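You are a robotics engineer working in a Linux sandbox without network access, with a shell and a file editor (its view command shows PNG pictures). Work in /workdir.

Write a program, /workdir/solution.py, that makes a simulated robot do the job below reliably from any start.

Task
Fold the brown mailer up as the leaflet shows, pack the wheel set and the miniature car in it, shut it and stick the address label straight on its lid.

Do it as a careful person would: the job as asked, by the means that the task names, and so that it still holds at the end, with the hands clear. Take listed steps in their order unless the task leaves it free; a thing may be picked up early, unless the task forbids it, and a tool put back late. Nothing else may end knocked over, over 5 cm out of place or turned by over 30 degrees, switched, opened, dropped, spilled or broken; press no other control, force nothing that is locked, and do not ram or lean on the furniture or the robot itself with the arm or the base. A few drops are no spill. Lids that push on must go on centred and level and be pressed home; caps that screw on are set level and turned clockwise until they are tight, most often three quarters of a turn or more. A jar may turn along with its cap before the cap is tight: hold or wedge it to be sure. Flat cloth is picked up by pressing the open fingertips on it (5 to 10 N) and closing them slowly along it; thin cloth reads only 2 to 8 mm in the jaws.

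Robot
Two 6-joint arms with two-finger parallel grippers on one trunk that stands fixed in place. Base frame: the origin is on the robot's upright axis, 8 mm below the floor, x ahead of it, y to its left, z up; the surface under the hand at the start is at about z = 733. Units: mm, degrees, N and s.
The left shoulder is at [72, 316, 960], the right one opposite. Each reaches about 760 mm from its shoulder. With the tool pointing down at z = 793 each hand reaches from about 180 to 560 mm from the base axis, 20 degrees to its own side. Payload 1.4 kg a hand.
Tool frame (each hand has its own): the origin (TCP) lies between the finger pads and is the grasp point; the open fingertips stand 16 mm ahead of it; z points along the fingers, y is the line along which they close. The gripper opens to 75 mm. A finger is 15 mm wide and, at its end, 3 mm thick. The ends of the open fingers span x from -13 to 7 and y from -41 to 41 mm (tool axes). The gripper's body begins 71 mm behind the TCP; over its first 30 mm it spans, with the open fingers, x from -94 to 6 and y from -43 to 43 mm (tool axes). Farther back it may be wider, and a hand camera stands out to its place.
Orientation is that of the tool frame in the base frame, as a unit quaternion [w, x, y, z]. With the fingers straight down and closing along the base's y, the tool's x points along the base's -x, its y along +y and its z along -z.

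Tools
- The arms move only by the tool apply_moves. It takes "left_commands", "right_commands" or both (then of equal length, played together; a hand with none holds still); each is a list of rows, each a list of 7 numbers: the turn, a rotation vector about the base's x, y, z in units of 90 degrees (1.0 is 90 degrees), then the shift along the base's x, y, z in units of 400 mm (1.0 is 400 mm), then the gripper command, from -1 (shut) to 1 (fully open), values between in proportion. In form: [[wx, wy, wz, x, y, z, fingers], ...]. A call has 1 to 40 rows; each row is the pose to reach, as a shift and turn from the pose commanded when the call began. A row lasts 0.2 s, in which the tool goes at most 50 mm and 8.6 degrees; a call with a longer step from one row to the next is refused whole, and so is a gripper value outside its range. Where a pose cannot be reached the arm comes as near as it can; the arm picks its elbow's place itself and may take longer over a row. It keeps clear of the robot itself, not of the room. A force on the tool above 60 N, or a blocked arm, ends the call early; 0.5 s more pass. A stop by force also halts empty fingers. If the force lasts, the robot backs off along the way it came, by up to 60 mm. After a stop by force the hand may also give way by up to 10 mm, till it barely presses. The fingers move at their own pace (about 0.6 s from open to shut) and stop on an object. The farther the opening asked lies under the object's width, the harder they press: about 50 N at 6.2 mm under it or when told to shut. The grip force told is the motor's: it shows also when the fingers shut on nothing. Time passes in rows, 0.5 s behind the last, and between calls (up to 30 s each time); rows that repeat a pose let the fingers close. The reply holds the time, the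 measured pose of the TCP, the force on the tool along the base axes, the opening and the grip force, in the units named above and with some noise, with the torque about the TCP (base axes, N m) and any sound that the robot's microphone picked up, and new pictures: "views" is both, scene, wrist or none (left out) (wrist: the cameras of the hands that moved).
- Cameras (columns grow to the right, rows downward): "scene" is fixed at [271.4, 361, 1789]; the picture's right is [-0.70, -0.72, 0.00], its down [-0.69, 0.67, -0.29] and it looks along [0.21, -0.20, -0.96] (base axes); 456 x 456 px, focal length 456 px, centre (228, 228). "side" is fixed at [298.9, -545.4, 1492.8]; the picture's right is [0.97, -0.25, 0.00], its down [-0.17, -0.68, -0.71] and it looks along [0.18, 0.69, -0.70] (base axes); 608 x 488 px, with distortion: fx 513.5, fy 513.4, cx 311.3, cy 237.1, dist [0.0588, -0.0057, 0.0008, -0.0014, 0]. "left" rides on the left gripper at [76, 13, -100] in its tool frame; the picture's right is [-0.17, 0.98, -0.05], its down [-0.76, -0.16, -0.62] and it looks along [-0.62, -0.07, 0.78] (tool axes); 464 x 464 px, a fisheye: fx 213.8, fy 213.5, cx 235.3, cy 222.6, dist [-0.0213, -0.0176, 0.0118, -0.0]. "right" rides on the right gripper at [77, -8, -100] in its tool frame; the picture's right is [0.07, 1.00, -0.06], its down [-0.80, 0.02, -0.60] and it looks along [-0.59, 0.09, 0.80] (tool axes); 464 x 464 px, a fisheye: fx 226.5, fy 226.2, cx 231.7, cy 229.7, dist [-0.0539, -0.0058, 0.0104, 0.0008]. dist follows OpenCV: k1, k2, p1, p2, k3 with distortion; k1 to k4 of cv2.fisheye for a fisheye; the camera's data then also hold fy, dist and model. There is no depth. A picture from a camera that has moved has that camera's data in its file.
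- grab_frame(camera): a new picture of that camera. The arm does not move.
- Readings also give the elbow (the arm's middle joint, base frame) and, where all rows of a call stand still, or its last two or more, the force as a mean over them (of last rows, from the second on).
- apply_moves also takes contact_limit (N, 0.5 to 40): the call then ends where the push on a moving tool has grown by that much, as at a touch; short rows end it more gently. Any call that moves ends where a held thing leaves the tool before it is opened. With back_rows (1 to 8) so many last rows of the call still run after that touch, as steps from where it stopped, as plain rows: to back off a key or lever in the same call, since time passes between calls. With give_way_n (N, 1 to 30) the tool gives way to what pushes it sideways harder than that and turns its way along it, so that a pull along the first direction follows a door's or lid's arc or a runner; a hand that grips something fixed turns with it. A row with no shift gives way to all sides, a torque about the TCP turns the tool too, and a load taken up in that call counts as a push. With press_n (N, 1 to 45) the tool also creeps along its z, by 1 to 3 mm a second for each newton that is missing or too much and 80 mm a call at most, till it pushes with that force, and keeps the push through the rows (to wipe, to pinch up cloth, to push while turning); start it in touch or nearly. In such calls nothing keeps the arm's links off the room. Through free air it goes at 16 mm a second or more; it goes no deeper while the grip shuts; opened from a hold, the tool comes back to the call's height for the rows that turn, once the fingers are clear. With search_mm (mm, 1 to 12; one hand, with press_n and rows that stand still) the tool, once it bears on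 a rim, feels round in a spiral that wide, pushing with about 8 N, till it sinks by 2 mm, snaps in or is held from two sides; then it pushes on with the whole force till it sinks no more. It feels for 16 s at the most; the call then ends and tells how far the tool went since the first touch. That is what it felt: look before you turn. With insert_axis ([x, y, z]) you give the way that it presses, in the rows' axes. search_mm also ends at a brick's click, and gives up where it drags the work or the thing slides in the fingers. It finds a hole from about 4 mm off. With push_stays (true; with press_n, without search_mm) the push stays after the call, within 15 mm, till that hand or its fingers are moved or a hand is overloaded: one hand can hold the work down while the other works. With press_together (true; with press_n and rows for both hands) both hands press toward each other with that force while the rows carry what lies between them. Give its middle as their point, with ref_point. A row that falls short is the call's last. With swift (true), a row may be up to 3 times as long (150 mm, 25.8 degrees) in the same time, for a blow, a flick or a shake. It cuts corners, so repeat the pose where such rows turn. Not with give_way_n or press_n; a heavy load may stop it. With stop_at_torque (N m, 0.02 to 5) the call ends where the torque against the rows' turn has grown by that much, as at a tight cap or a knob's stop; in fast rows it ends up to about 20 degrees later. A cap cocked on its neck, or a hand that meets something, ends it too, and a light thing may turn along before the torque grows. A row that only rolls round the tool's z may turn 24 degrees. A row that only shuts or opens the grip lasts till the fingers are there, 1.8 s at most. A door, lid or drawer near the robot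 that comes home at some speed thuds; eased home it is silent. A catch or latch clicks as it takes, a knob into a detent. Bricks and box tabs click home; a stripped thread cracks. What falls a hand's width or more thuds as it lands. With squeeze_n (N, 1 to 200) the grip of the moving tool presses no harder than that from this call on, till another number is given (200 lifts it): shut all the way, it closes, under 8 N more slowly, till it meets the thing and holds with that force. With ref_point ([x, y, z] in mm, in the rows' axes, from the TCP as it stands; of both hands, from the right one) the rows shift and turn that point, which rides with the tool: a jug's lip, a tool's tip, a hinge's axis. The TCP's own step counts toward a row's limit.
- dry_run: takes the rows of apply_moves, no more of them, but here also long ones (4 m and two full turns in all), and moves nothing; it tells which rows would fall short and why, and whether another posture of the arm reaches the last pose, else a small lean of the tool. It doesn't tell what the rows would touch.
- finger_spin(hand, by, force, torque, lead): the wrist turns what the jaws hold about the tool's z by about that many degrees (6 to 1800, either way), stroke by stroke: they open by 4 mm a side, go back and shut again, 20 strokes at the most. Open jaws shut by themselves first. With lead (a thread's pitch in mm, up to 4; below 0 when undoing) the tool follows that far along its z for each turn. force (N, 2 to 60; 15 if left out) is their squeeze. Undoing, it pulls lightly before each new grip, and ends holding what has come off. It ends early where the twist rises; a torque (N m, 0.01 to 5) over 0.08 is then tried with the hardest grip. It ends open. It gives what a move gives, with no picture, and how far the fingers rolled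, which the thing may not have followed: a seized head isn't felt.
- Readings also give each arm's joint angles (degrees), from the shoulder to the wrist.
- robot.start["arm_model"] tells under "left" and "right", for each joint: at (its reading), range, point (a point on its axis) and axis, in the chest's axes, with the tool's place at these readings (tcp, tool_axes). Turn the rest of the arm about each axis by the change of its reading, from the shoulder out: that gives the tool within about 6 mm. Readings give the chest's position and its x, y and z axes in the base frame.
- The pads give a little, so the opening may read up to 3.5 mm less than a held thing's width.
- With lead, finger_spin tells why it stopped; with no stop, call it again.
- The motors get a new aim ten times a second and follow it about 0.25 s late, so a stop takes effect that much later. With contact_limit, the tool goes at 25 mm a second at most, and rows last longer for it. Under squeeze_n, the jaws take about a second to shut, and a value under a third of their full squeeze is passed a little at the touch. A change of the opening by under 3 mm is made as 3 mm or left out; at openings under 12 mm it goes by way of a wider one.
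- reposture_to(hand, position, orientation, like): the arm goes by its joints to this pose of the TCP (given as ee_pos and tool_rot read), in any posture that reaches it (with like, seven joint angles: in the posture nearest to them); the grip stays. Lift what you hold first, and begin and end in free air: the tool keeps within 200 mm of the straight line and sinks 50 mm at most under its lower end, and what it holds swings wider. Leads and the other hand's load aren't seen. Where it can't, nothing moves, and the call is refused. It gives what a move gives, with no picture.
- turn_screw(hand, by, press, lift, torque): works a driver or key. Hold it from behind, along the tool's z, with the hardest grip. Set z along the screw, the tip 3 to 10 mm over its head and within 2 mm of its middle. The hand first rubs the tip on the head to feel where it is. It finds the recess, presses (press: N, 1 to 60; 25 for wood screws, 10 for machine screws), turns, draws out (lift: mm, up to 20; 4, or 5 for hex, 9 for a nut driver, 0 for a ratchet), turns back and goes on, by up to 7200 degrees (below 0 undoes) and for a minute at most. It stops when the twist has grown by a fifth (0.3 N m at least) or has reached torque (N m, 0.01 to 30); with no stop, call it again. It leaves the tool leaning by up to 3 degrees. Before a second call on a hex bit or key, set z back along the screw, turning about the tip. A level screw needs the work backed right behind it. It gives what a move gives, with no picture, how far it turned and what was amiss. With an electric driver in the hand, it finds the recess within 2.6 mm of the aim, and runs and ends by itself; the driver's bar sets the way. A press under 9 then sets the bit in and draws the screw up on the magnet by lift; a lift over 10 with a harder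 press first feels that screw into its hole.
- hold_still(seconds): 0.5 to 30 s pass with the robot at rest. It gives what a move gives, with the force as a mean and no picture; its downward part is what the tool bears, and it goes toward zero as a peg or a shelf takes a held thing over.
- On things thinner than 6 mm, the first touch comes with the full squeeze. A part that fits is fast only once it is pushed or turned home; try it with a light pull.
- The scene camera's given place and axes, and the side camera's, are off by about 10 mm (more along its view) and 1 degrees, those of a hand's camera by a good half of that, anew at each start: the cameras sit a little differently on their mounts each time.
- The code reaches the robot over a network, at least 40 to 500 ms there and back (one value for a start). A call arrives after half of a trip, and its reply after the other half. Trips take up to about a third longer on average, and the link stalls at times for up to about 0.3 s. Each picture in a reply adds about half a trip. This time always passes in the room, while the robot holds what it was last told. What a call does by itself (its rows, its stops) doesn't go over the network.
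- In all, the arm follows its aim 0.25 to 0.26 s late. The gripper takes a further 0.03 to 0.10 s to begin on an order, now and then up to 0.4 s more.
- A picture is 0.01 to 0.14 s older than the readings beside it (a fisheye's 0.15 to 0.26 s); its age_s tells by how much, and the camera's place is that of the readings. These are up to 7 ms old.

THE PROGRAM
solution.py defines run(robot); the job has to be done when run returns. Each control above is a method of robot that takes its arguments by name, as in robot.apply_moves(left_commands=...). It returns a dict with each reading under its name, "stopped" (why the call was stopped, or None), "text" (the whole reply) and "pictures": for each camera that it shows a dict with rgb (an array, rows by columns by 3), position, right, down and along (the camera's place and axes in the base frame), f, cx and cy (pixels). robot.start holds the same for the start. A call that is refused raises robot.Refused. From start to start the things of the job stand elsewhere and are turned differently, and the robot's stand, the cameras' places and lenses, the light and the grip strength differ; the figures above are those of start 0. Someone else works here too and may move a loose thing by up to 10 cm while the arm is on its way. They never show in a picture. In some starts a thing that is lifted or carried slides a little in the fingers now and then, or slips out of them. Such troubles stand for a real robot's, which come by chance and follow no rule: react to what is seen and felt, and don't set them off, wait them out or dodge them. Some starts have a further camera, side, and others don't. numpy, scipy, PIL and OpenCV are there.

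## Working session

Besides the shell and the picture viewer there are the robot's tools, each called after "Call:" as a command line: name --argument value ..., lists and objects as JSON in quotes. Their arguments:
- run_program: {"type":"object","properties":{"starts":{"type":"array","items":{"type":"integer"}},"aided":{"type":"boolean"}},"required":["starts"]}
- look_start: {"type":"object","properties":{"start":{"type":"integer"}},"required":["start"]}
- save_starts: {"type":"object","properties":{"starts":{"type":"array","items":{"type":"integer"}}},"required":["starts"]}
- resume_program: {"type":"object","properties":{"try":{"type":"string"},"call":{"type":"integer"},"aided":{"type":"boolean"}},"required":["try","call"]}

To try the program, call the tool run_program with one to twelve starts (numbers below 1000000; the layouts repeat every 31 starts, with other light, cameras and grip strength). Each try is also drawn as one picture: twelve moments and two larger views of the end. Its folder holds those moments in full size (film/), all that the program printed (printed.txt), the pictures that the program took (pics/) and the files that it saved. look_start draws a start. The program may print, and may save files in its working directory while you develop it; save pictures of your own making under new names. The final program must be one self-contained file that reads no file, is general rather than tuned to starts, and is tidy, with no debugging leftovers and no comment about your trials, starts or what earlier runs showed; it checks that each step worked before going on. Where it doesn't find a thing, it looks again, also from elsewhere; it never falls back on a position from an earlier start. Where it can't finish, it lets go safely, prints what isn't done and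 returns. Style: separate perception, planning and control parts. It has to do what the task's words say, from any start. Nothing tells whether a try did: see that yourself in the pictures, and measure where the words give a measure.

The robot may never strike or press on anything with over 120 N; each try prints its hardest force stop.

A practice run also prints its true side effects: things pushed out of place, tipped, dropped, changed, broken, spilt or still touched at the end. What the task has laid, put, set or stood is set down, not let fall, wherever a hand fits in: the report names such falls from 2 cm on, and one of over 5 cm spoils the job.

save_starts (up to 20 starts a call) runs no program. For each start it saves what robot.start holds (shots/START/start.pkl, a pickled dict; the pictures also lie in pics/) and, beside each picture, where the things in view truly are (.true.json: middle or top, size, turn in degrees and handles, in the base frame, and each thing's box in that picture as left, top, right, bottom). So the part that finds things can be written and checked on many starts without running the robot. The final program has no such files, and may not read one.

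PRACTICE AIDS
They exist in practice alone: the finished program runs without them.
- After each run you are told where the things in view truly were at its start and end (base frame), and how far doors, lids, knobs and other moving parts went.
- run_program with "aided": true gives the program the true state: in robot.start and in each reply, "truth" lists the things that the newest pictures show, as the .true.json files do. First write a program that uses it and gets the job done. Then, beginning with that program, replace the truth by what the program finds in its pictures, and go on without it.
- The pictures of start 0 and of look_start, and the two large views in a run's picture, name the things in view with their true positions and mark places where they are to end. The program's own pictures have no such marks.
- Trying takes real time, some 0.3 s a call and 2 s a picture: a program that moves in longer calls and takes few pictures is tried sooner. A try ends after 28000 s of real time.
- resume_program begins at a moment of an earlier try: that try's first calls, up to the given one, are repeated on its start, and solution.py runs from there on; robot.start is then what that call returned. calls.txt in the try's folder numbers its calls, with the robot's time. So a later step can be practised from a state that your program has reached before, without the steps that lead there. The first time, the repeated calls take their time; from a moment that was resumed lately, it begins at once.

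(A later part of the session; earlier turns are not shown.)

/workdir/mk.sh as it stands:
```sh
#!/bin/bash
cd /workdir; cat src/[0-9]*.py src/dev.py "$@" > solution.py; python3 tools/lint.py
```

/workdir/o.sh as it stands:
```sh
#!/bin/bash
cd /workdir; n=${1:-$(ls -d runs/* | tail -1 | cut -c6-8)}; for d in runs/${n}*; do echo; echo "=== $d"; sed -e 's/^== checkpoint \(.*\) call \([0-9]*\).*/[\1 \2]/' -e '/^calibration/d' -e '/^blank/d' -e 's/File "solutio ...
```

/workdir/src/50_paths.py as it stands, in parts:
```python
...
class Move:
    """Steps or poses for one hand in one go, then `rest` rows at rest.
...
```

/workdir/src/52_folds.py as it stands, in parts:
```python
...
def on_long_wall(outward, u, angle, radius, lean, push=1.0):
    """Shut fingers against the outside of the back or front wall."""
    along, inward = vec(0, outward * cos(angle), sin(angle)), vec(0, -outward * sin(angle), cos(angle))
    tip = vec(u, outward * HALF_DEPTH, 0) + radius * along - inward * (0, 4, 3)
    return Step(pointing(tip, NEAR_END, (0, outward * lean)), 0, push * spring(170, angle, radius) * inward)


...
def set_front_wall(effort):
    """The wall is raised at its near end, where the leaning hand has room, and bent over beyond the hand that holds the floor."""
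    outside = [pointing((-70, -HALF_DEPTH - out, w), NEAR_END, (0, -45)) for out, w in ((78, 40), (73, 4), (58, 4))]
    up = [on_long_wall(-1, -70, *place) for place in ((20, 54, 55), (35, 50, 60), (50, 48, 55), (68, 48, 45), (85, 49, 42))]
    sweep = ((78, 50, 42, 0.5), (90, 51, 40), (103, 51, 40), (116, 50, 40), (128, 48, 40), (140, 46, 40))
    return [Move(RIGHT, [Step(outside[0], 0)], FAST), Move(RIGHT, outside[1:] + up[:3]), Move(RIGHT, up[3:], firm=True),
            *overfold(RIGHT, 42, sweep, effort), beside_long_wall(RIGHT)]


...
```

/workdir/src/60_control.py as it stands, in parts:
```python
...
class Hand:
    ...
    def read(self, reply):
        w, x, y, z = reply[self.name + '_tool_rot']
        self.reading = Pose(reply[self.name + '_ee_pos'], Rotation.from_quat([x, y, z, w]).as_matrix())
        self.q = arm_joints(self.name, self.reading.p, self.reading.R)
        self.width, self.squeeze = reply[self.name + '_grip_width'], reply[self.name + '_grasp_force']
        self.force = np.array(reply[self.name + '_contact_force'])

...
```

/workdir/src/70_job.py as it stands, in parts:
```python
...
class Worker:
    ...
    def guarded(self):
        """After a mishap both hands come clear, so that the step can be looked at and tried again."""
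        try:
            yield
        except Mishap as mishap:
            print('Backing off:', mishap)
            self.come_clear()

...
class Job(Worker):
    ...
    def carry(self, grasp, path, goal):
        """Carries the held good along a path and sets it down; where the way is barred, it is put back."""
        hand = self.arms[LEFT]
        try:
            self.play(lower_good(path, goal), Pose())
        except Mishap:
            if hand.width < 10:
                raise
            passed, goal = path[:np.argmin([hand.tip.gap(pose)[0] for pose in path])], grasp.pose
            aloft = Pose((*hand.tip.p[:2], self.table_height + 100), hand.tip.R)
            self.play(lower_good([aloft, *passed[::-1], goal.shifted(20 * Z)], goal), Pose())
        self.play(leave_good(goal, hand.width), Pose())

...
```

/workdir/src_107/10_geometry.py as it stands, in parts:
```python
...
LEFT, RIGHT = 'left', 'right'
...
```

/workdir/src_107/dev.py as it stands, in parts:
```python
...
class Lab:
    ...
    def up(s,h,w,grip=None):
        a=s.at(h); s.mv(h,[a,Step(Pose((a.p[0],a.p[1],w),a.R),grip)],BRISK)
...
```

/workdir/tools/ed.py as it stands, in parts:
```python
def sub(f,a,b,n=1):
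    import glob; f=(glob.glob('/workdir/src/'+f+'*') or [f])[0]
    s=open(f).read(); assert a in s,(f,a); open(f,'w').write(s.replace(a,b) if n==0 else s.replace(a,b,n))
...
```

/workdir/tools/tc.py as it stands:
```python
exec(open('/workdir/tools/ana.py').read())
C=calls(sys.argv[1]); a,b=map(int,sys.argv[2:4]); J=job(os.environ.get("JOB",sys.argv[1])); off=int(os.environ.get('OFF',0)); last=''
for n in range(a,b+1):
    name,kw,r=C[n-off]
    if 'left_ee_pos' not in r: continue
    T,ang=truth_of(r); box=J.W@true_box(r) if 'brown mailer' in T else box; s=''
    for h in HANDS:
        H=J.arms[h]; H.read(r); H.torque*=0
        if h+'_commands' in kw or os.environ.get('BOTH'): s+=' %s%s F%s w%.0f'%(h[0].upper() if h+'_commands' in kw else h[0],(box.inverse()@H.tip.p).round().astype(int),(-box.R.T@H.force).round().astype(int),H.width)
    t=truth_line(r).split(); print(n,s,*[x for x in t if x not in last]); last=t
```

```bash
cd /workdir; BOTH=1 python tools/tc.py 113_start72 155 166 | cut -c1-130; echo; python tools/tc.py 113_start80 330 345 | cut -c1-100; sed -n '/^def on_long_wall/,/^def take_flap/p;/^def overfold/,/^def set_back/p' src/52_folds.py | head -70
```

```text
155  L[-59  18  -6] F[  0   0 -45] w0 r[ -27 -248  170] F[-1 -1 -1] w0 box [437, 60, 716] 2 t0 B=88 F=12 lbe=-23 rbe=-23
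156  l[-60  18  -6] F[  0   0 -42] w0 R[ -71 -130   42] F[ 0  0 -1] w0
157  l[-60  18  -6] F[ -1   0 -41] w0 R[-68 -93  33] F[0 4 1] w0 F=41
158  l[-60  18  -6] F[  1   0 -40] w0 R[-69 -80  40] F[-3  4  3] w0 F=56
159  l[-60  18  -6] F[  0   0 -41] w0 R[-69 -76  42] F[-1  4  2] w0 F=61
160  l[-60  18  -6] F[  0   0 -42] w0 R[-69 -58  48] F[0 4 0] w0 F=85
161  l[-60  18  -6] F[  1   0 -43] w0 R[-51 -59  51] F[2 2 0] w0 F=84
162  l[-60  18  -6] F[  0   0 -43] w0 R[-51 -59  51] F[2 3 0] w0
163  l[-60  18  -6] F[ -1   0 -43] w0 R[-51 -59  51] F[2 3 0] w0
164  L[-52  14   4] F[ 3 -1 -7] w0 R[-51 -65  49] F[-1  1  1] w0 F=77
165  l[-52  14   4] F[ 1 -1 -7] w0 R[-52 -68  44] F[0 2 2] w25 717] t1 F=86
166  l[-52  14   4] F[ 1 -1 -3] w0 R[-51 -62  95] F[0 0 2] w25 716] t0 B=86 F=47

330  L[-231  -39  151] F[0 1 0] w0 box [443, 47, 731] -90 t0 B=90 F=91 flap=-18 lbe=90 lfe=90 lO=90 
331  L[-331   87  206] F[0 2 1] w0
332  L[-346  197   66] F[-1  6 -1] w56
333  L[-346  199    9] F[ 0 -1  0] w56
334  L[-346  199    6] F[0 2 0] w26
335  L[-346  195   16] F[ 0 -5  2] w26
336  L[-321  161   44] F[ 0  0 -1] w0
337  L[-321  163   47] F[ 1 -3  1] w0 R[ 543 -224  251] F[0 0 0] w0
338  L[-322  163   46] F[ 0 -2 -1] w25
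339  L[-321  160  128] F[-1  1  1] w25
340  L[-457 -220  251] F[ 0 -1  0] w0
341 
342  R[ 544 -221  251] F[1 0 0] w25
343  R[ 544 -220  251] F[-1 -2 -2] w0
344 
345  L[-117  -58  199] F[1 1 0] w0 B=90 F=91 flap=-18 lbe=90 lfe=90 lO=90 lT=89 lI=90 rT=90
def on_long_wall(outward, u, angle, radius, lean, push=1.0):
    """Shut fingers against the outside of the back or front wall."""
    along, inward = vec(0, outward * cos(angle), sin(angle)), vec(0, -outward * sin(angle), cos(angle))
    tip = vec(u, outward * HALF_DEPTH, 0) + radius * along - inward * (0, 4, 3)
    return Step(pointing(tip, NEAR_END, (0, outward * lean)), 0, push * spring(170, angle, radius) * inward)


def overfold(hand, u, sweep, effort):
def overfold(hand, u, sweep, effort):
    outward, first_lean, lean = SIDE[hand], sweep[0][2], sweep[-1][2]
    outward, first_lean, lean = SIDE[hand], sweep[0][2], sweep[-1][2]
    pressed = Step(on_long_wall(outward, u, 151, 47, lean - 5).pose, 0, effort * vec(0, -7 * outward, -16))
    pressed = Step(on_long_wall(outward, u, 151, 47, lean - 5).pose, 0, effort * vec(0, -7 * outward, -16))
    back = [on_long_wall(outward, u, angle, 47, np.interp(angle, [60, 145], [first_lean, lean]), 0) for angle in (145, 130, 110, 90, sweep[0][0] - 5)]
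    back = [on_long_wall(outward, u, angle, 47, np.interp(angle, [60, 145], [first_lean, lean]), 0) for angle in (145, 130, 110, 90, sweep[0][0] - 5)]
    return [Move(hand, [on_long_wall(outward, u, *place) for place in sweep], firm=True), Move(hand, [pressed], rest=DWELL), Move(hand, back)]
    return [Move(hand, [on_long_wall(outward, u, *place) for place in sweep], firm=True), Move(hand, [pressed], rest=DWELL), Move(hand, back)]




def take_flap():
def take_flap():
    def under(angle, grip, lean, radius=42):
        finger = vec(-30, FLAP_HINGE + radius * cos(angle), radius * sin(angle))
        return Step(pointing(finger + vec(0, -cos(lean), sin(lean)) * max(grip - CARD, 0) / 2, NEAR_END, (0, lean)), grip)

    outside = under(5, 36, 45, 70)
    return [Move(LEFT, [Step(outside.pose.shifted(40 * Z), 36)], FAST),
            Move(LEFT, [outside, under(7, 36, 45), under(25, 28, 48), under(38, 22, 52)]), Move(LEFT, [under(38, 0, 52)], rest=2)]


def swing_lid():
    """Raises the back wall by the flap, with lid and wall drawn taut, so that only the wall's own crease bends."""
    def at(angle, taut=1.0):
        along, lean = vec(0, cos(angle), sin(angle)), np.interp(angle, [0, 40, 130], [52, 50, 10]) if taut else 10
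        tip = vec(-30, HALF_DEPTH, 0) + 166 * along + 42 * vec(0, sin(lean), cos(lean))
        return Step(pointing(tip, NEAR_END, (0, lean)), 0, taut * (6 * along + spring(170, angle, 120) * np.cross(X, along)))

    last = at(80, 0).pose
    return [Move(LEFT, [at(angle) for angle in range(0, 141, 10)], BRISK, rest=DWELL),
            Move(LEFT, [at(angle, 0) for angle in range(130, 79, -10)], BRISK), Move(LEFT, [Step(last, 50)], rest=2),
            Move(LEFT, [last.shifted(60 * Z), last.shifted((0, 130, 50))], BRISK)]


def set_back_wall(effort):
```

```bash
cd /workdir && cat src/54_goods.py; cat tools/gd.py
```

```text
# =====================================================================================================
# Planning: the goods and the label
# =====================================================================================================

PACKING_LEAN, GRASP_HEIGHT = 30.0, 7.0
PACKING_PLACES = {WHEEL_SET: 24.0, CAR: -34.0}
OPEN_BOX = Block(Pose(), (190, 120, 70)), Block(Pose(HALF_DEPTH * Y), (260, 60, 230))


class Grasp:
    """The left fingers across a good, leaning along it toward the camera's side."""

    def __init__(self, good, yaw, lean, roll=0.0, off_centre=0.0):
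        self.lean, self.opening = lean, min(OPEN, good.size[1] + 28)
        self.fits_box = lean >= PACKING_LEAN and not off_centre
        tip = pointing((off_centre - 3, 0, GRASP_HEIGHT + abs(sin(roll)) * self.opening / 3), X, (lean, 0))
        self.hold = Pose(tip.p, turn(roll * X) @ tip.R)
        self.pose = level_pose(*good.pose.p, yaw) @ self.hold


def plan_grasp(arm, good, others, reserve):
    """The squarest grasp that the arm reaches with room for the fingers, one that fits into the box first; or None."""
    options = [(abs(lean - PACKING_LEAN) + 100 * (lean < PACKING_LEAN) + abs(skew) + 2 * abs(roll) + 9 * abs(off_centre),
                good.pose.yaw + flip + skew, lean, roll, off_centre) for lean, flip, skew, roll, off_centre
               in product((0, 10, 20, 30, 36, 42, 48), (0, 180), (0, -8, 8, -16, 16), (0, -5, 5, -10, 10), (0, -22, 22))]
    for _, *option in sorted(options):
        grasp = Grasp(good, *option)
        if all(arm.reserves(grasp.pose.shifted(w * Z)).min() > reserve for w in (0, 50)):
            for grasp.opening in (grasp.opening, good.size[1] + 14):
                hull = grasp.pose @ np.vstack([gripper_hull(grasp.opening), CAMERA_HULL])
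                if all(other.distance(hull).min() > 2 for other in others):
                    return grasp
    return None


def straddle_good(grasp):
    return [Move(LEFT, [Step(grasp.pose.shifted(60 * Z), grasp.opening)], FAST), Move(LEFT, [grasp.pose], BRISK, rest=1)]


def grip_good(grasp):
    return [Move(LEFT, [Step(grasp.pose, 0)], rest=5, squeeze_n=20)]


def lower_good(path, goal):
    return [Move(LEFT, path, BRISK, carrying=True), Move(LEFT, [goal.shifted(2 * Z)], rest=1, carrying=True),
            Move(LEFT, [Step(goal, 0, -3 * Z)], rest=1)]


def leave_good(pose, width):
    eased = pose.shifted(2 * Z)
    return [Move(LEFT, [eased], rest=2), Move(LEFT, [Step(eased, min(OPEN, width + 12))], rest=3, snap=True, squeeze_n=FULL_SQUEEZE),
            Move(LEFT, [pose.shifted(20 * Z)], CREEP), Move(LEFT, [pose.shifted(85 * Z)], BRISK)]


def packing_pose(u, grasp):
    return level_pose(u, 1.3 * (grasp.lean - PACKING_LEAN) - 4, CARD, -90) @ grasp.hold


def way_into_box(start, inside):
    """In the box's frame: from before the box over its front wall, from elsewhere round its left end and over the end wall."""
    u, v, _ = start.p
    if u > -170 and v < 0:
        out, over = [(u, v, 100)], [(u / 2, -80, 100)]
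    else:
        out, over = [(min(u, -230), v, 40)] if v > 0 else [], [(-210, -10, 60), (-160, -15, 92)]
    over += [(inside.p[0], -15, 92), inside.p + 45 * Z]
    return [start.shifted(33 * Z), *[Pose(point, start.R) for point in out], *[Pose(point, inside.R) for point in over]]


def rake(good):
    """Draws a good that can't be grasped toward the left shoulder, or pushes it off if it lies too near."""
    homeward = (arm_foot(LEFT) - good.pose.p) * (1, 1, 0)
    way, lean = (unit(homeward), 50) if np.linalg.norm(homeward) > 400 else (-unit(homeward), 20)
    behind = np.max((good.pose.p - good.footprint()) @ way)
    tip = pointing(good.pose.p - (behind + 24) * way + 6 * Z, np.cross(Z, homeward), lean * way)
    return [Move(LEFT, [Step(tip.shifted(45 * Z), 0)], FAST), Move(LEFT, [tip, tip.shifted(110 * way)]),
            Move(LEFT, [tip.shifted(100 * way + 60 * Z)], BRISK)]


LABEL_PLACE = Pose((0, 0, 63))
PINCH_POINT = vec(0, -27, 0)
LABEL_VIEWS = [pointing((-76 * cos(side), 9 - 76 * sin(side), w), (cos(side), sin(side))) for w in (170, 200, 235) for side in (-50, -90, -20)]
BESIDE_LABEL = [Move(LEFT, [Step(pointing((-230, 60, 190), (1, -1)), 0)], FAST)]


class Pinch:
    """The right fingers on the label's free end: the camera on one side, the hand swung aside in the plane of the jaws.

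    Its moves are given in the frame of the label as it lies flat, on the feeder or on the lid.
    """

    def __init__(self, side, swing, tilt):
        self.tilt, self.lowest = tilt, 12 + 0.3 * max(side * swing, 0)
        self.awkwardness = abs(swing) / 3 + tilt / 2 - 2 * side
        self.hold = pointing(PINCH_POINT, side * X, (0, -90)) @ Pose(R=turn(side * swing * Y))

    @staticmethod
    def label_at(v, w, tilt):
        return Pose((0, v, w), turn(-tilt * X)) @ Pose(-PINCH_POINT)

    def at(self, v, w, tilt, grip=0.0):
        """The lower fingertip at this place."""
        return Step(self.label_at(v, w, tilt) @ self.hold.shifted(grip / 2 * Z), grip)

    def peel(self):
        """The lower finger comes up from under the overhang, so that the label bends and isn't pushed end on."""
        under = 4 + 12 * sin(self.tilt) / cos(self.tilt)
        wide = (under + 9) / cos(self.tilt)
        return [Move(RIGHT, [self.at(-38, 40, self.tilt, wide)], FAST, rest=4), Move(RIGHT, [self.at(-46, 5, self.tilt, wide)], BRISK),
                Move(RIGHT, [self.at(v, -under, self.tilt, wide) for v in (-44, -28)], rest=1),
                Move(RIGHT, [self.at(-16 - 10 * cos(self.tilt), 10 * sin(self.tilt), self.tilt)], CREEP, rest=4, squeeze_n=FULL_SQUEEZE),
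                Move(RIGHT, [self.at(-28, 55, self.tilt)], CREEP), Move(RIGHT, [self.at(-28, 95, self.tilt)])]

    def show(self):
        return [Move(RIGHT, [self.at(-15, 62, 32)], BRISK, rest=4)]

    def lay(self):
        path = [self.at(PINCH_POINT[1] + w ** 2 / 120, w, 27 + w / 8) for w in np.linspace(42, self.lowest, 4)]
        return [Move(RIGHT, path, rest=1)]

    def leave(self):
        path = [self.at(PINCH_POINT[1] + self.lowest ** 2 / 120 - back, self.lowest, 28, 8) for back in (0, 24)]
        return [Move(RIGHT, path[:1], rest=3), Move(RIGHT, path[1:], CREEP), Move(RIGHT, [path[1].pose.shifted((130, 10, 50))], BRISK)]

    def correct(self, seen):
        """Takes in where the label is seen while it is shown; gives how far it sat askew in the fingers."""
        aside, ahead, *_, skew = difference(self.shown, seen)
        self.hold = level_pose(aside, ahead, 0, skew).inverse() @ self.hold
        return abs(skew)

    shown = label_at(-15, 62, 36)


def plan_pinch(arm, label, places):
    """The squarest pinch that the arm reaches on the feeder and at one of the places where the label may have to go."""
    def lack(moves, frame):
        return max(JOINT_RESERVE + 2 - min(arm.reserves(frame @ step.pose).min() for move in moves for step in move.steps), 0)

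    def cost(pinch):
        return pinch.awkwardness + 5 * (lack(pinch.peel()[1:-1], label) + min(lack(pinch.lay() + pinch.leave()[:2], place) for place in places))

    return min((Pinch(*values) for values in product((1, -1), range(-60, 61, 10), (32, 40, 48, 55))), key=cost)


def press_label(u, v, lean):
    def at(w, force=0.0):
        return Step(pointing((u, v, w), NEAR_SIDE, (lean, 0)), 0, -force * Z)

    return [Move(LEFT, [at(18)], BRISK), Move(LEFT, [at(0), at(0, 8)], rest=2), Move(LEFT, [at(0), at(18)], BRISK)]


PIN_LABEL = press_label(0, 28, -25)[:2]
SMOOTH_LABEL = [move for u, v in ((0, 33), (0, 20), (0, 7), (0, -7), (0, -20), (0, -33), (20, -33), (20, 0), (20, 33), (-20, 33), (-20, 0), (-20, -33))
                for move in press_label(u, v, -15)]
exec(open('/workdir/tools/ana.py').read())
for a in sys.argv[1:]:
    run,i,j=a.split(':'); C=calls(run); J=job(run); H=J.arms[LEFT]; print(run); last={}; off=int(os.environ.get('OFF',0))
    for n in range(int(i),int(j)+1):
        name,kw,r=C[n-off]
        if 'left_commands' not in kw or name=='dry_run': continue
        T,_=truth_of(r); H.read(r); H.torque*=0; s=''
        for k in (WHEEL_SET,CAR):
            if k in T:
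                v='%s%s %.0f t%d'%(k[0],(J.W@T[k]['centre']).round().astype(int),T[k]['yaw'],T[k].get('tilt',0))
                if v!=last.get(k): s+=' '+v
                last[k]=v
        print(n,H.tip.p.round().astype(int),'lean%.0f'%np.degrees(np.arccos(-H.tip.R[2,2])),'F%.0f w%.0f g%.0f'%(-H.force[2],H.width,H.squeeze),s)
```

```bash
cd /workdir && python tools/gd.py 113_start80:331:362 113_start70:36:53 113_start64:324:331; cat src/35_things.py | sed -n 1,39p; sed -n '/^def find_good/,/^def find_inside/p' src/46_site.py
```

```text
113_start80
331 [536 374 936] lean25 F1 w0 g37  w[446  20 739] 180 t0 m[649 389 738] 3 t0
332 [646 390 796] lean30 F-1 w56 g0 
333 [648 390 738] lean30 F-0 w56 g0 
334 [648 390 736] lean30 F-0 w26 g21  m[650 390 739] 1 t0
335 [644 390 746] lean29 F2 w26 g20  m[646 390 748] 1 t1
336 [610 364 774] lean30 F-1 w0 g9  m[643 373 743] 35 t105
337 [613 364 777] lean31 F1 w0 g9 
338 [612 366 776] lean31 F-1 w25 g0 
339 [609 365 858] lean30 F1 w25 g0 
340 [231 500 981] lean0 F-0 w0 g40 
345 [392 160 929] lean32 F-0 w0 g40 
346 [432 -12 866] lean16 F1 w0 g41 
347 [410 272 879] lean21 F-1 w0 g40 
348 [538 373 934] lean25 F1 w0 g40 
349 [649 375 797] lean30 F-0 w59 g0 
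350 [649 374 739] lean30 F-0 w59 g0 
351 [648 374 734] lean30 F0 w17 g20  m[643 374 745] 38 t89
352 [647 373 748] lean30 F2 w17 g20  m[642 374 758] 38 t90
353 [450  75 791] lean31 F-0 w17 g20  m[445  76 801] -1 t90
354 [447  77 742] lean30 F-0 w17 g20  m[442  79 752] -1 t90
355 [444  78 737] lean29 F-6 w17 g20  m[440  81 749] -1 t91
356 [446  78 738] lean30 F1 w17 g20  m[441  80 749] -1 t91
357 [446  78 739] lean30 F1 w29 g0  m[440  79 746] 0 t105
358 [447  78 758] lean30 F0 w29 g0 
359 [448  77 824] lean30 F2 w29 g0 
360 [393 159 926] lean32 F1 w0 g40 
361 [435 -14 866] lean16 F-1 w0 g40 
362 [410 272 878] lean21 F-1 w0 g40 
113_start70
36 [570 218 925] lean29 F0 w0 g42  w[703 208 728] -59 t0 m[487 379 729] -170 t0
37 [696 205 792] lean48 F-1 w75 g0 
38 [697 206 731] lean48 F-2 w75 g0 
39 [697 206 731] lean48 F-1 w44 g16  w[700 205 728] -49 t0
40 [692 206 735] lean47 F-0 w44 g16  w[694 205 732] -49 t1
41 [656 338 756] lean48 F1 w16 g0  w[664 301 728] -14 t0
42 [699 202 752] lean48 F0 w0 g13 
43 [698 202 734] lean48 F-1 w0 g13 
44 [692 202 723] lean47 F-3 w0 g13 
45 [694 201 725] lean48 F-1 w0 g12 
46 [694 201 725] lean48 F0 w12 g0 
47 [696 201 746] lean48 F0 w12 g0 
48 [696 201 813] lean48 F1 w12 g0 
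49 [543 339 924] lean25 F3 w12 g0 
51 [543 339 925] lean25 F1 w0 g41 
53 [549 298 928] lean25 F-0 w0 g42 
113_start64
324 [536 427 801] lean30 F-1 w75 g0  w[537 428 744] 16 t0 m[335 455 744] -150 t0
325 [540 428 742] lean30 F-1 w75 g0 
326 [538 427 740] lean30 F0 w43 g16 
327 [536 426 752] lean29 F1 w43 g17  w[534 427 756] 16 t1
328 [423  61 789] lean30 F0 w43 g16  w[422  60 794] 9 t0
329 [428  59 761] lean32 F-2 w22 g0  w[425  57 747] 10 t0
330 [539 427 762] lean30 F0 w0 g26  w[425  56 747] 10 t0
331 [539 428 745] lean30 F-0 w0 g25 


# =====================================================================================================
# Models: the other things on the table
# =====================================================================================================

WHEEL_SET, CAR = 'wheel set', 'miniature car'
FEEDER_SIZE, LABEL_SIZE, LABEL_ON_FEEDER = vec(120, 118, 75), vec(54, 80), vec(0, -43, 75)
GOODS_HEIGHT, USUAL_TABLE_HEIGHT = 19.0, 727.0


class Block:
    """A box-shaped thing; its pose is that of the middle of its foot."""

    def __init__(self, pose, size):
        self.pose, self.size = pose, np.array(size, float)

    def distance(self, points):
        return box_distance(self.pose.inverse() @ points, self.size * (0.5, 0.5, 1))

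    def footprint(self):
        return level_grid(self.pose, *self.size[:2] / 2, self.size[1] / 4).reshape(-1, 3)


class Table:
    """The free part of the table; its origin lies at the near left corner, with x toward the leaflet."""

    def __init__(self, pose, depth, feeder):
        self.pose, self.depth, self.feeder = pose, depth, feeder

    def margin(self, points):
        """How far points lie inside the near and the left edge."""
        local = self.pose.inverse() @ points
        return np.minimum(local[..., 0], -local[..., 1])

    def clearance(self, points):
        """How far points are from the feeder and the leaflet; the label, which comes off at a touch, counts as larger than it is."""
        label = box_distance(self.feeder.pose.inverse() @ points - LABEL_ON_FEEDER, (*LABEL_SIZE / 2, 0)) - 8
        return np.min([label, self.feeder.distance(points), self.depth - (self.pose.inverse() @ points)[..., 0]], axis=0)
def find_good(name, picture, palette, table, near, radius):
    """The blue wheel set or the red car, if this picture shows it whole within a radius of a point; else None."""
    step = 1.5
    grid = level_grid(level_pose(near[0], near[1], near[2] + 0.7 * GOODS_HEIGHT, 0), radius, radius, step)
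    seen = (picture.at(picture.clear, grid) > 0.99) & (table.margin(grid) > -25) & (table.feeder.distance(grid) > 30)
    tint = picture.at(picture.tint - palette.table, grid)
    bare = seen & (np.abs(tint).max(axis=2) < 0.14)
    colour = seen * good_colour(name, tint - (np.median(tint[bare], axis=0) if bare.any() else 0), palette)
    inner = cv2.erode(seen.astype(np.uint8), np.ones((5, 5)), borderValue=0)
    for level in (0.5, 0.8, 1.1, 1.4):
        found = [(np.percentile(colour[good.distance(grid) < 0], 75), good) for good in good_sized_patches(colour > level, inner, grid, near[2])]
        strength, good = max(found, key=lambda entry: entry[0], default=(0, None))
        if strength > level + 0.3:
            return good
    return None


def good_sized_patches(mask, inner, grid, table_height):
    """Blocks for the patches of a top view that have about a good's size and lie wholly in its inner part."""
    mask = cv2.morphologyEx(cv2.medianBlur(mask.astype(np.uint8), 3), cv2.MORPH_CLOSE, np.ones((9, 9)))
    for outline in cv2.findContours(cv2.medianBlur(mask, 5), cv2.RETR_EXTERNAL, cv2.CHAIN_APPROX_NONE)[0]:
        columns, rows = outline[:, 0].T
        middle, (length, width), yaw = cv2.minAreaRect(grid[rows, columns, :2].astype(np.float32))
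        if length < width:
            length, width, yaw = width, length, yaw + 90
        if 50 < length < 110 and 16 < width < 75 and inner[rows, columns].all():
            yield Block(level_pose(*middle, table_height, yaw), (length, width, GOODS_HEIGHT))


def find_inside(name, picture, palette, mailer):
```

```bash
cd /workdir && python - <<'E'
exec(open('tools/ed.py').read())
sub('52_','''(50, 48, 55), (68, 48, 45), (85, 49, 42))]''','''(50, 48, 55), (62, 48, 48), (74, 49, 43))]''')
sub('52_','''Move(RIGHT, up[3:], firm=True),
''','''Move(RIGHT, up[3:], firm=True),
            Move(RIGHT, [on_long_wall(-1, u, 74, 50, 42, 0.4) for u in (-70, 42)]),
''')
sub('70_','''        except Mishap:
            if hand.width < 10:
                raise''','''        except Mishap as mishap:
            if hand.width < 10 or 'left the tool' in str(mishap):
                raise''')
E
sed -n '/^def prise/,/^def on_long/p' src/52_folds.py; python tools/tc.py 113_start64 106 113 | cut -c1-130;  python tools/tc.py 113_start80 91 101 | cut -c1-130; python tools/tc.py 113_start80 104 113 | cut -c1-130
```

```text
def prise(hand, panel, attempt=0):
    """One finger holds the card down just inside a crease; the other takes the panel by its edge and rolls it up.

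    The roll is brisk, since the edge creeps off the fingertip; the squeeze that suits depends on the friction.
    """
    first_roll, squeeze = ((-0.3, 20), (-1, 28), (0.5, 11))[attempt % 3]
    end = END[hand]
    crease, outward, width, camera, lean = {
        'flap': (FLAP_HINGE * Y, Y, FLAP_EDGE - FLAP_HINGE, NEAR_END, (-10, 0)),
        'front': (vec(-45, -HALF_DEPTH, 0), -Y, 63.1, NEAR_END, (-14, 0)),
        'inner': (end * TOP_HINGE * X, end * X, INNER_EDGE - TOP_HINGE, NEAR_SIDE, (0, -22))}[panel]
    span, wide = min(width + 11, OPEN), min(width + 18, OPEN)

    def at(roll, grip, down=0.0, inward=0.0, out=0.0, up=0.0):
        rolled = turn(np.cross(outward, Z) * (roll - 2.3))
        axes = rolled @ pointing(Z, camera, lean).R
        tip = crease + (out + width - span) * outward + (CARD / 2 + up + 7 * abs(axes[2, 0])) * Z + rolled @ outward * span / 2
        inner_finger = -axes.T @ rolled @ outward * span / 2
        return Step(Pose(tip, axes), grip, -inward * outward - down * Z, (down > 4) * inner_finger)

    return [Move(hand, [at(-4, span, out=7, up=90)], FAST), Move(hand, [at(-4, span, out=7, up=20)], BRISK),
            Move(hand, [at(-4, span, out=7, up=5), at(-4, span, 2, out=7, up=5)], rest=1),
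            Move(hand, [at(-4, span, 1.5, 3 if panel == 'inner' else 1.5, up=5)], CREEP, rest=1),
            Move(hand, [at(first_roll - 1, span, 3, 2), at(first_roll, span, 42, 3)], rest=1),
            Move(hand, [at(first_roll, 0, 42)], rest=2, snap=True, squeeze_n=10),
            Move(hand, [at(roll, 0, 42) for roll in np.linspace(5.8, 40, 6)], BRISK, squeeze_n=squeeze),
            Move(hand, [at(roll, 0, 30) for roll in (34, 24, 15)], squeeze_n=10),
            Move(hand, [at(15, wide, 10), at(15, wide, 5, out=3)], rest=2, snap=True, squeeze_n=FULL_SQUEEZE),
            Move(hand, [at(15, wide, out=3, up=5), at(15, wide, out=10, up=15), at(5, wide, out=10, up=90)], BRISK)]


def on_long_wall(outward, u, angle, radius, lean, push=1.0):
106  R[-47 -86  91] F[2 3 0] w74 box [416, 40, 736] -2 t0
107  R[-48 -84  21] F[ 0  0 -2] w74
108  R[-48 -85   5] F[ 2  0 -4] w74
109  R[-49 -83   5] F[ 2  4 -2] w74
110  R[-59 -88  -9] F[  0   3 -37] w74
111  R[-59 -88  -9] F[  0   3 -37] w74
112  R[-59 -86  -9] F[ -1   0 -37] w68 [415, 39,
113  R[-59 -86  -9] F[ -1   1 -37] w68
91  R[-47 -86  89] F[ 3  2 -1] w74 box [441, 28, 732] -4 t0
92  R[-48 -85  20] F[ 0  1 -2] w74
93  R[-49 -86   4] F[ 1  2 -4] w73
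94  R[-49 -76   4] F[ 1  2 -1] w74
95  R[-55 -88  -7] F[  2   0 -40] w73
96  R[-54 -89  -7] F[  2   1 -39] w73
97  R[-55 -58   2] F[  0  -7 -32] w29 731] F=4
98  R[-52 -50  -2] F[  0  -8 -28] w0
99  R[-49 -80  10] F[-1  0 -6] w75 732]
100  R[-44 -89  94] F[-2 -2  0] w75
101  R[ -61 -141  173] F[-1  0 -1] w0
104  R[-48 -84  89] F[4 2 1] w74 box [441, 28, 732] -4 t0 F=4
105  R[-48 -83  19] F[ 0  0 -1] w74
106  R[-48 -85   4] F[ 1  0 -6] w74
107  R[-48 -76   5] F[0 1 0] w74 [442, 32,
108  R[-52 -89  -7] F[  1  -1 -37] w74 33, -5
109  R[-52 -89  -6] F[  1  -3 -36] w73 731]
110  R[-54 -76  13] F[  0   1 -36] w64 732] F=42
111  R[-51 -89   3] F[  0  -1 -31] w62 F=19
112  R[-47 -89  11] F[-1 -1 -7] w74 F=18
113  R[-45 -95  93] F[-1 -1  0] w75
```

```bash
cd /workdir && ./mk.sh exp/g.py && sed -i "s/-e '\/^calibration\/d'/-e '\/^calibration\/d' -e '\/heard: click, click\$\/d' -e '\/l\\\\[ -90 -100  102\/d'/" o.sh && cat o.sh && ./o.sh 113 | grep -v 'l\[-15 ' | tail -12
```

```text
#!/bin/bash
cd /workdir; n=${1:-$(ls -d runs/* | tail -1 | cut -c6-8)}; for d in runs/${n}*; do echo; echo "=== $d"; sed -e 's/^== checkpoint \(.*\) call \([0-9]*\).*/[\1 \2]/' -e '/^calibration/d' -e '/heard: click, click$/d' -e '/l\[ -90 -100  102/d' -e '/^blank/d' -e 's/File "solution.py", line [0-9]*, in //g' -e 's/  */ /g' -e 's/\[ /[/g' -e '/^#[0-9]* hardest press/d' -e 's/\[fold_/[/; s/\[roll_/[/' $d/out.txt | cut -c1-150 | tail -n ${2:-400} | awk '/^\[/{printf "%s",$0; p=1; next} {if(p)print ""; p=0; print}'; done
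[left_ears 238][left_wall 255]
 #279 r[175 0 27] e[-4 -5 -11] F[0 -5 -36] w66 rI=42
[right_ears 298]
 #308 r[76 30 20] e[2 -8 -11] F[2 0 -24] w27 
[right_wall 312][pack 357][crease_lid 410]
[shut 442]
label r [-2.3 6.4 2.2] 1.00
label r [0.4 -6.4 0. ] 0.94
label l [2.7 -4.9 -0.4] 0.87
[stick_label 460]
label l [2.3 2.6 -0.4] 1.00
[smooth_label 504]
```

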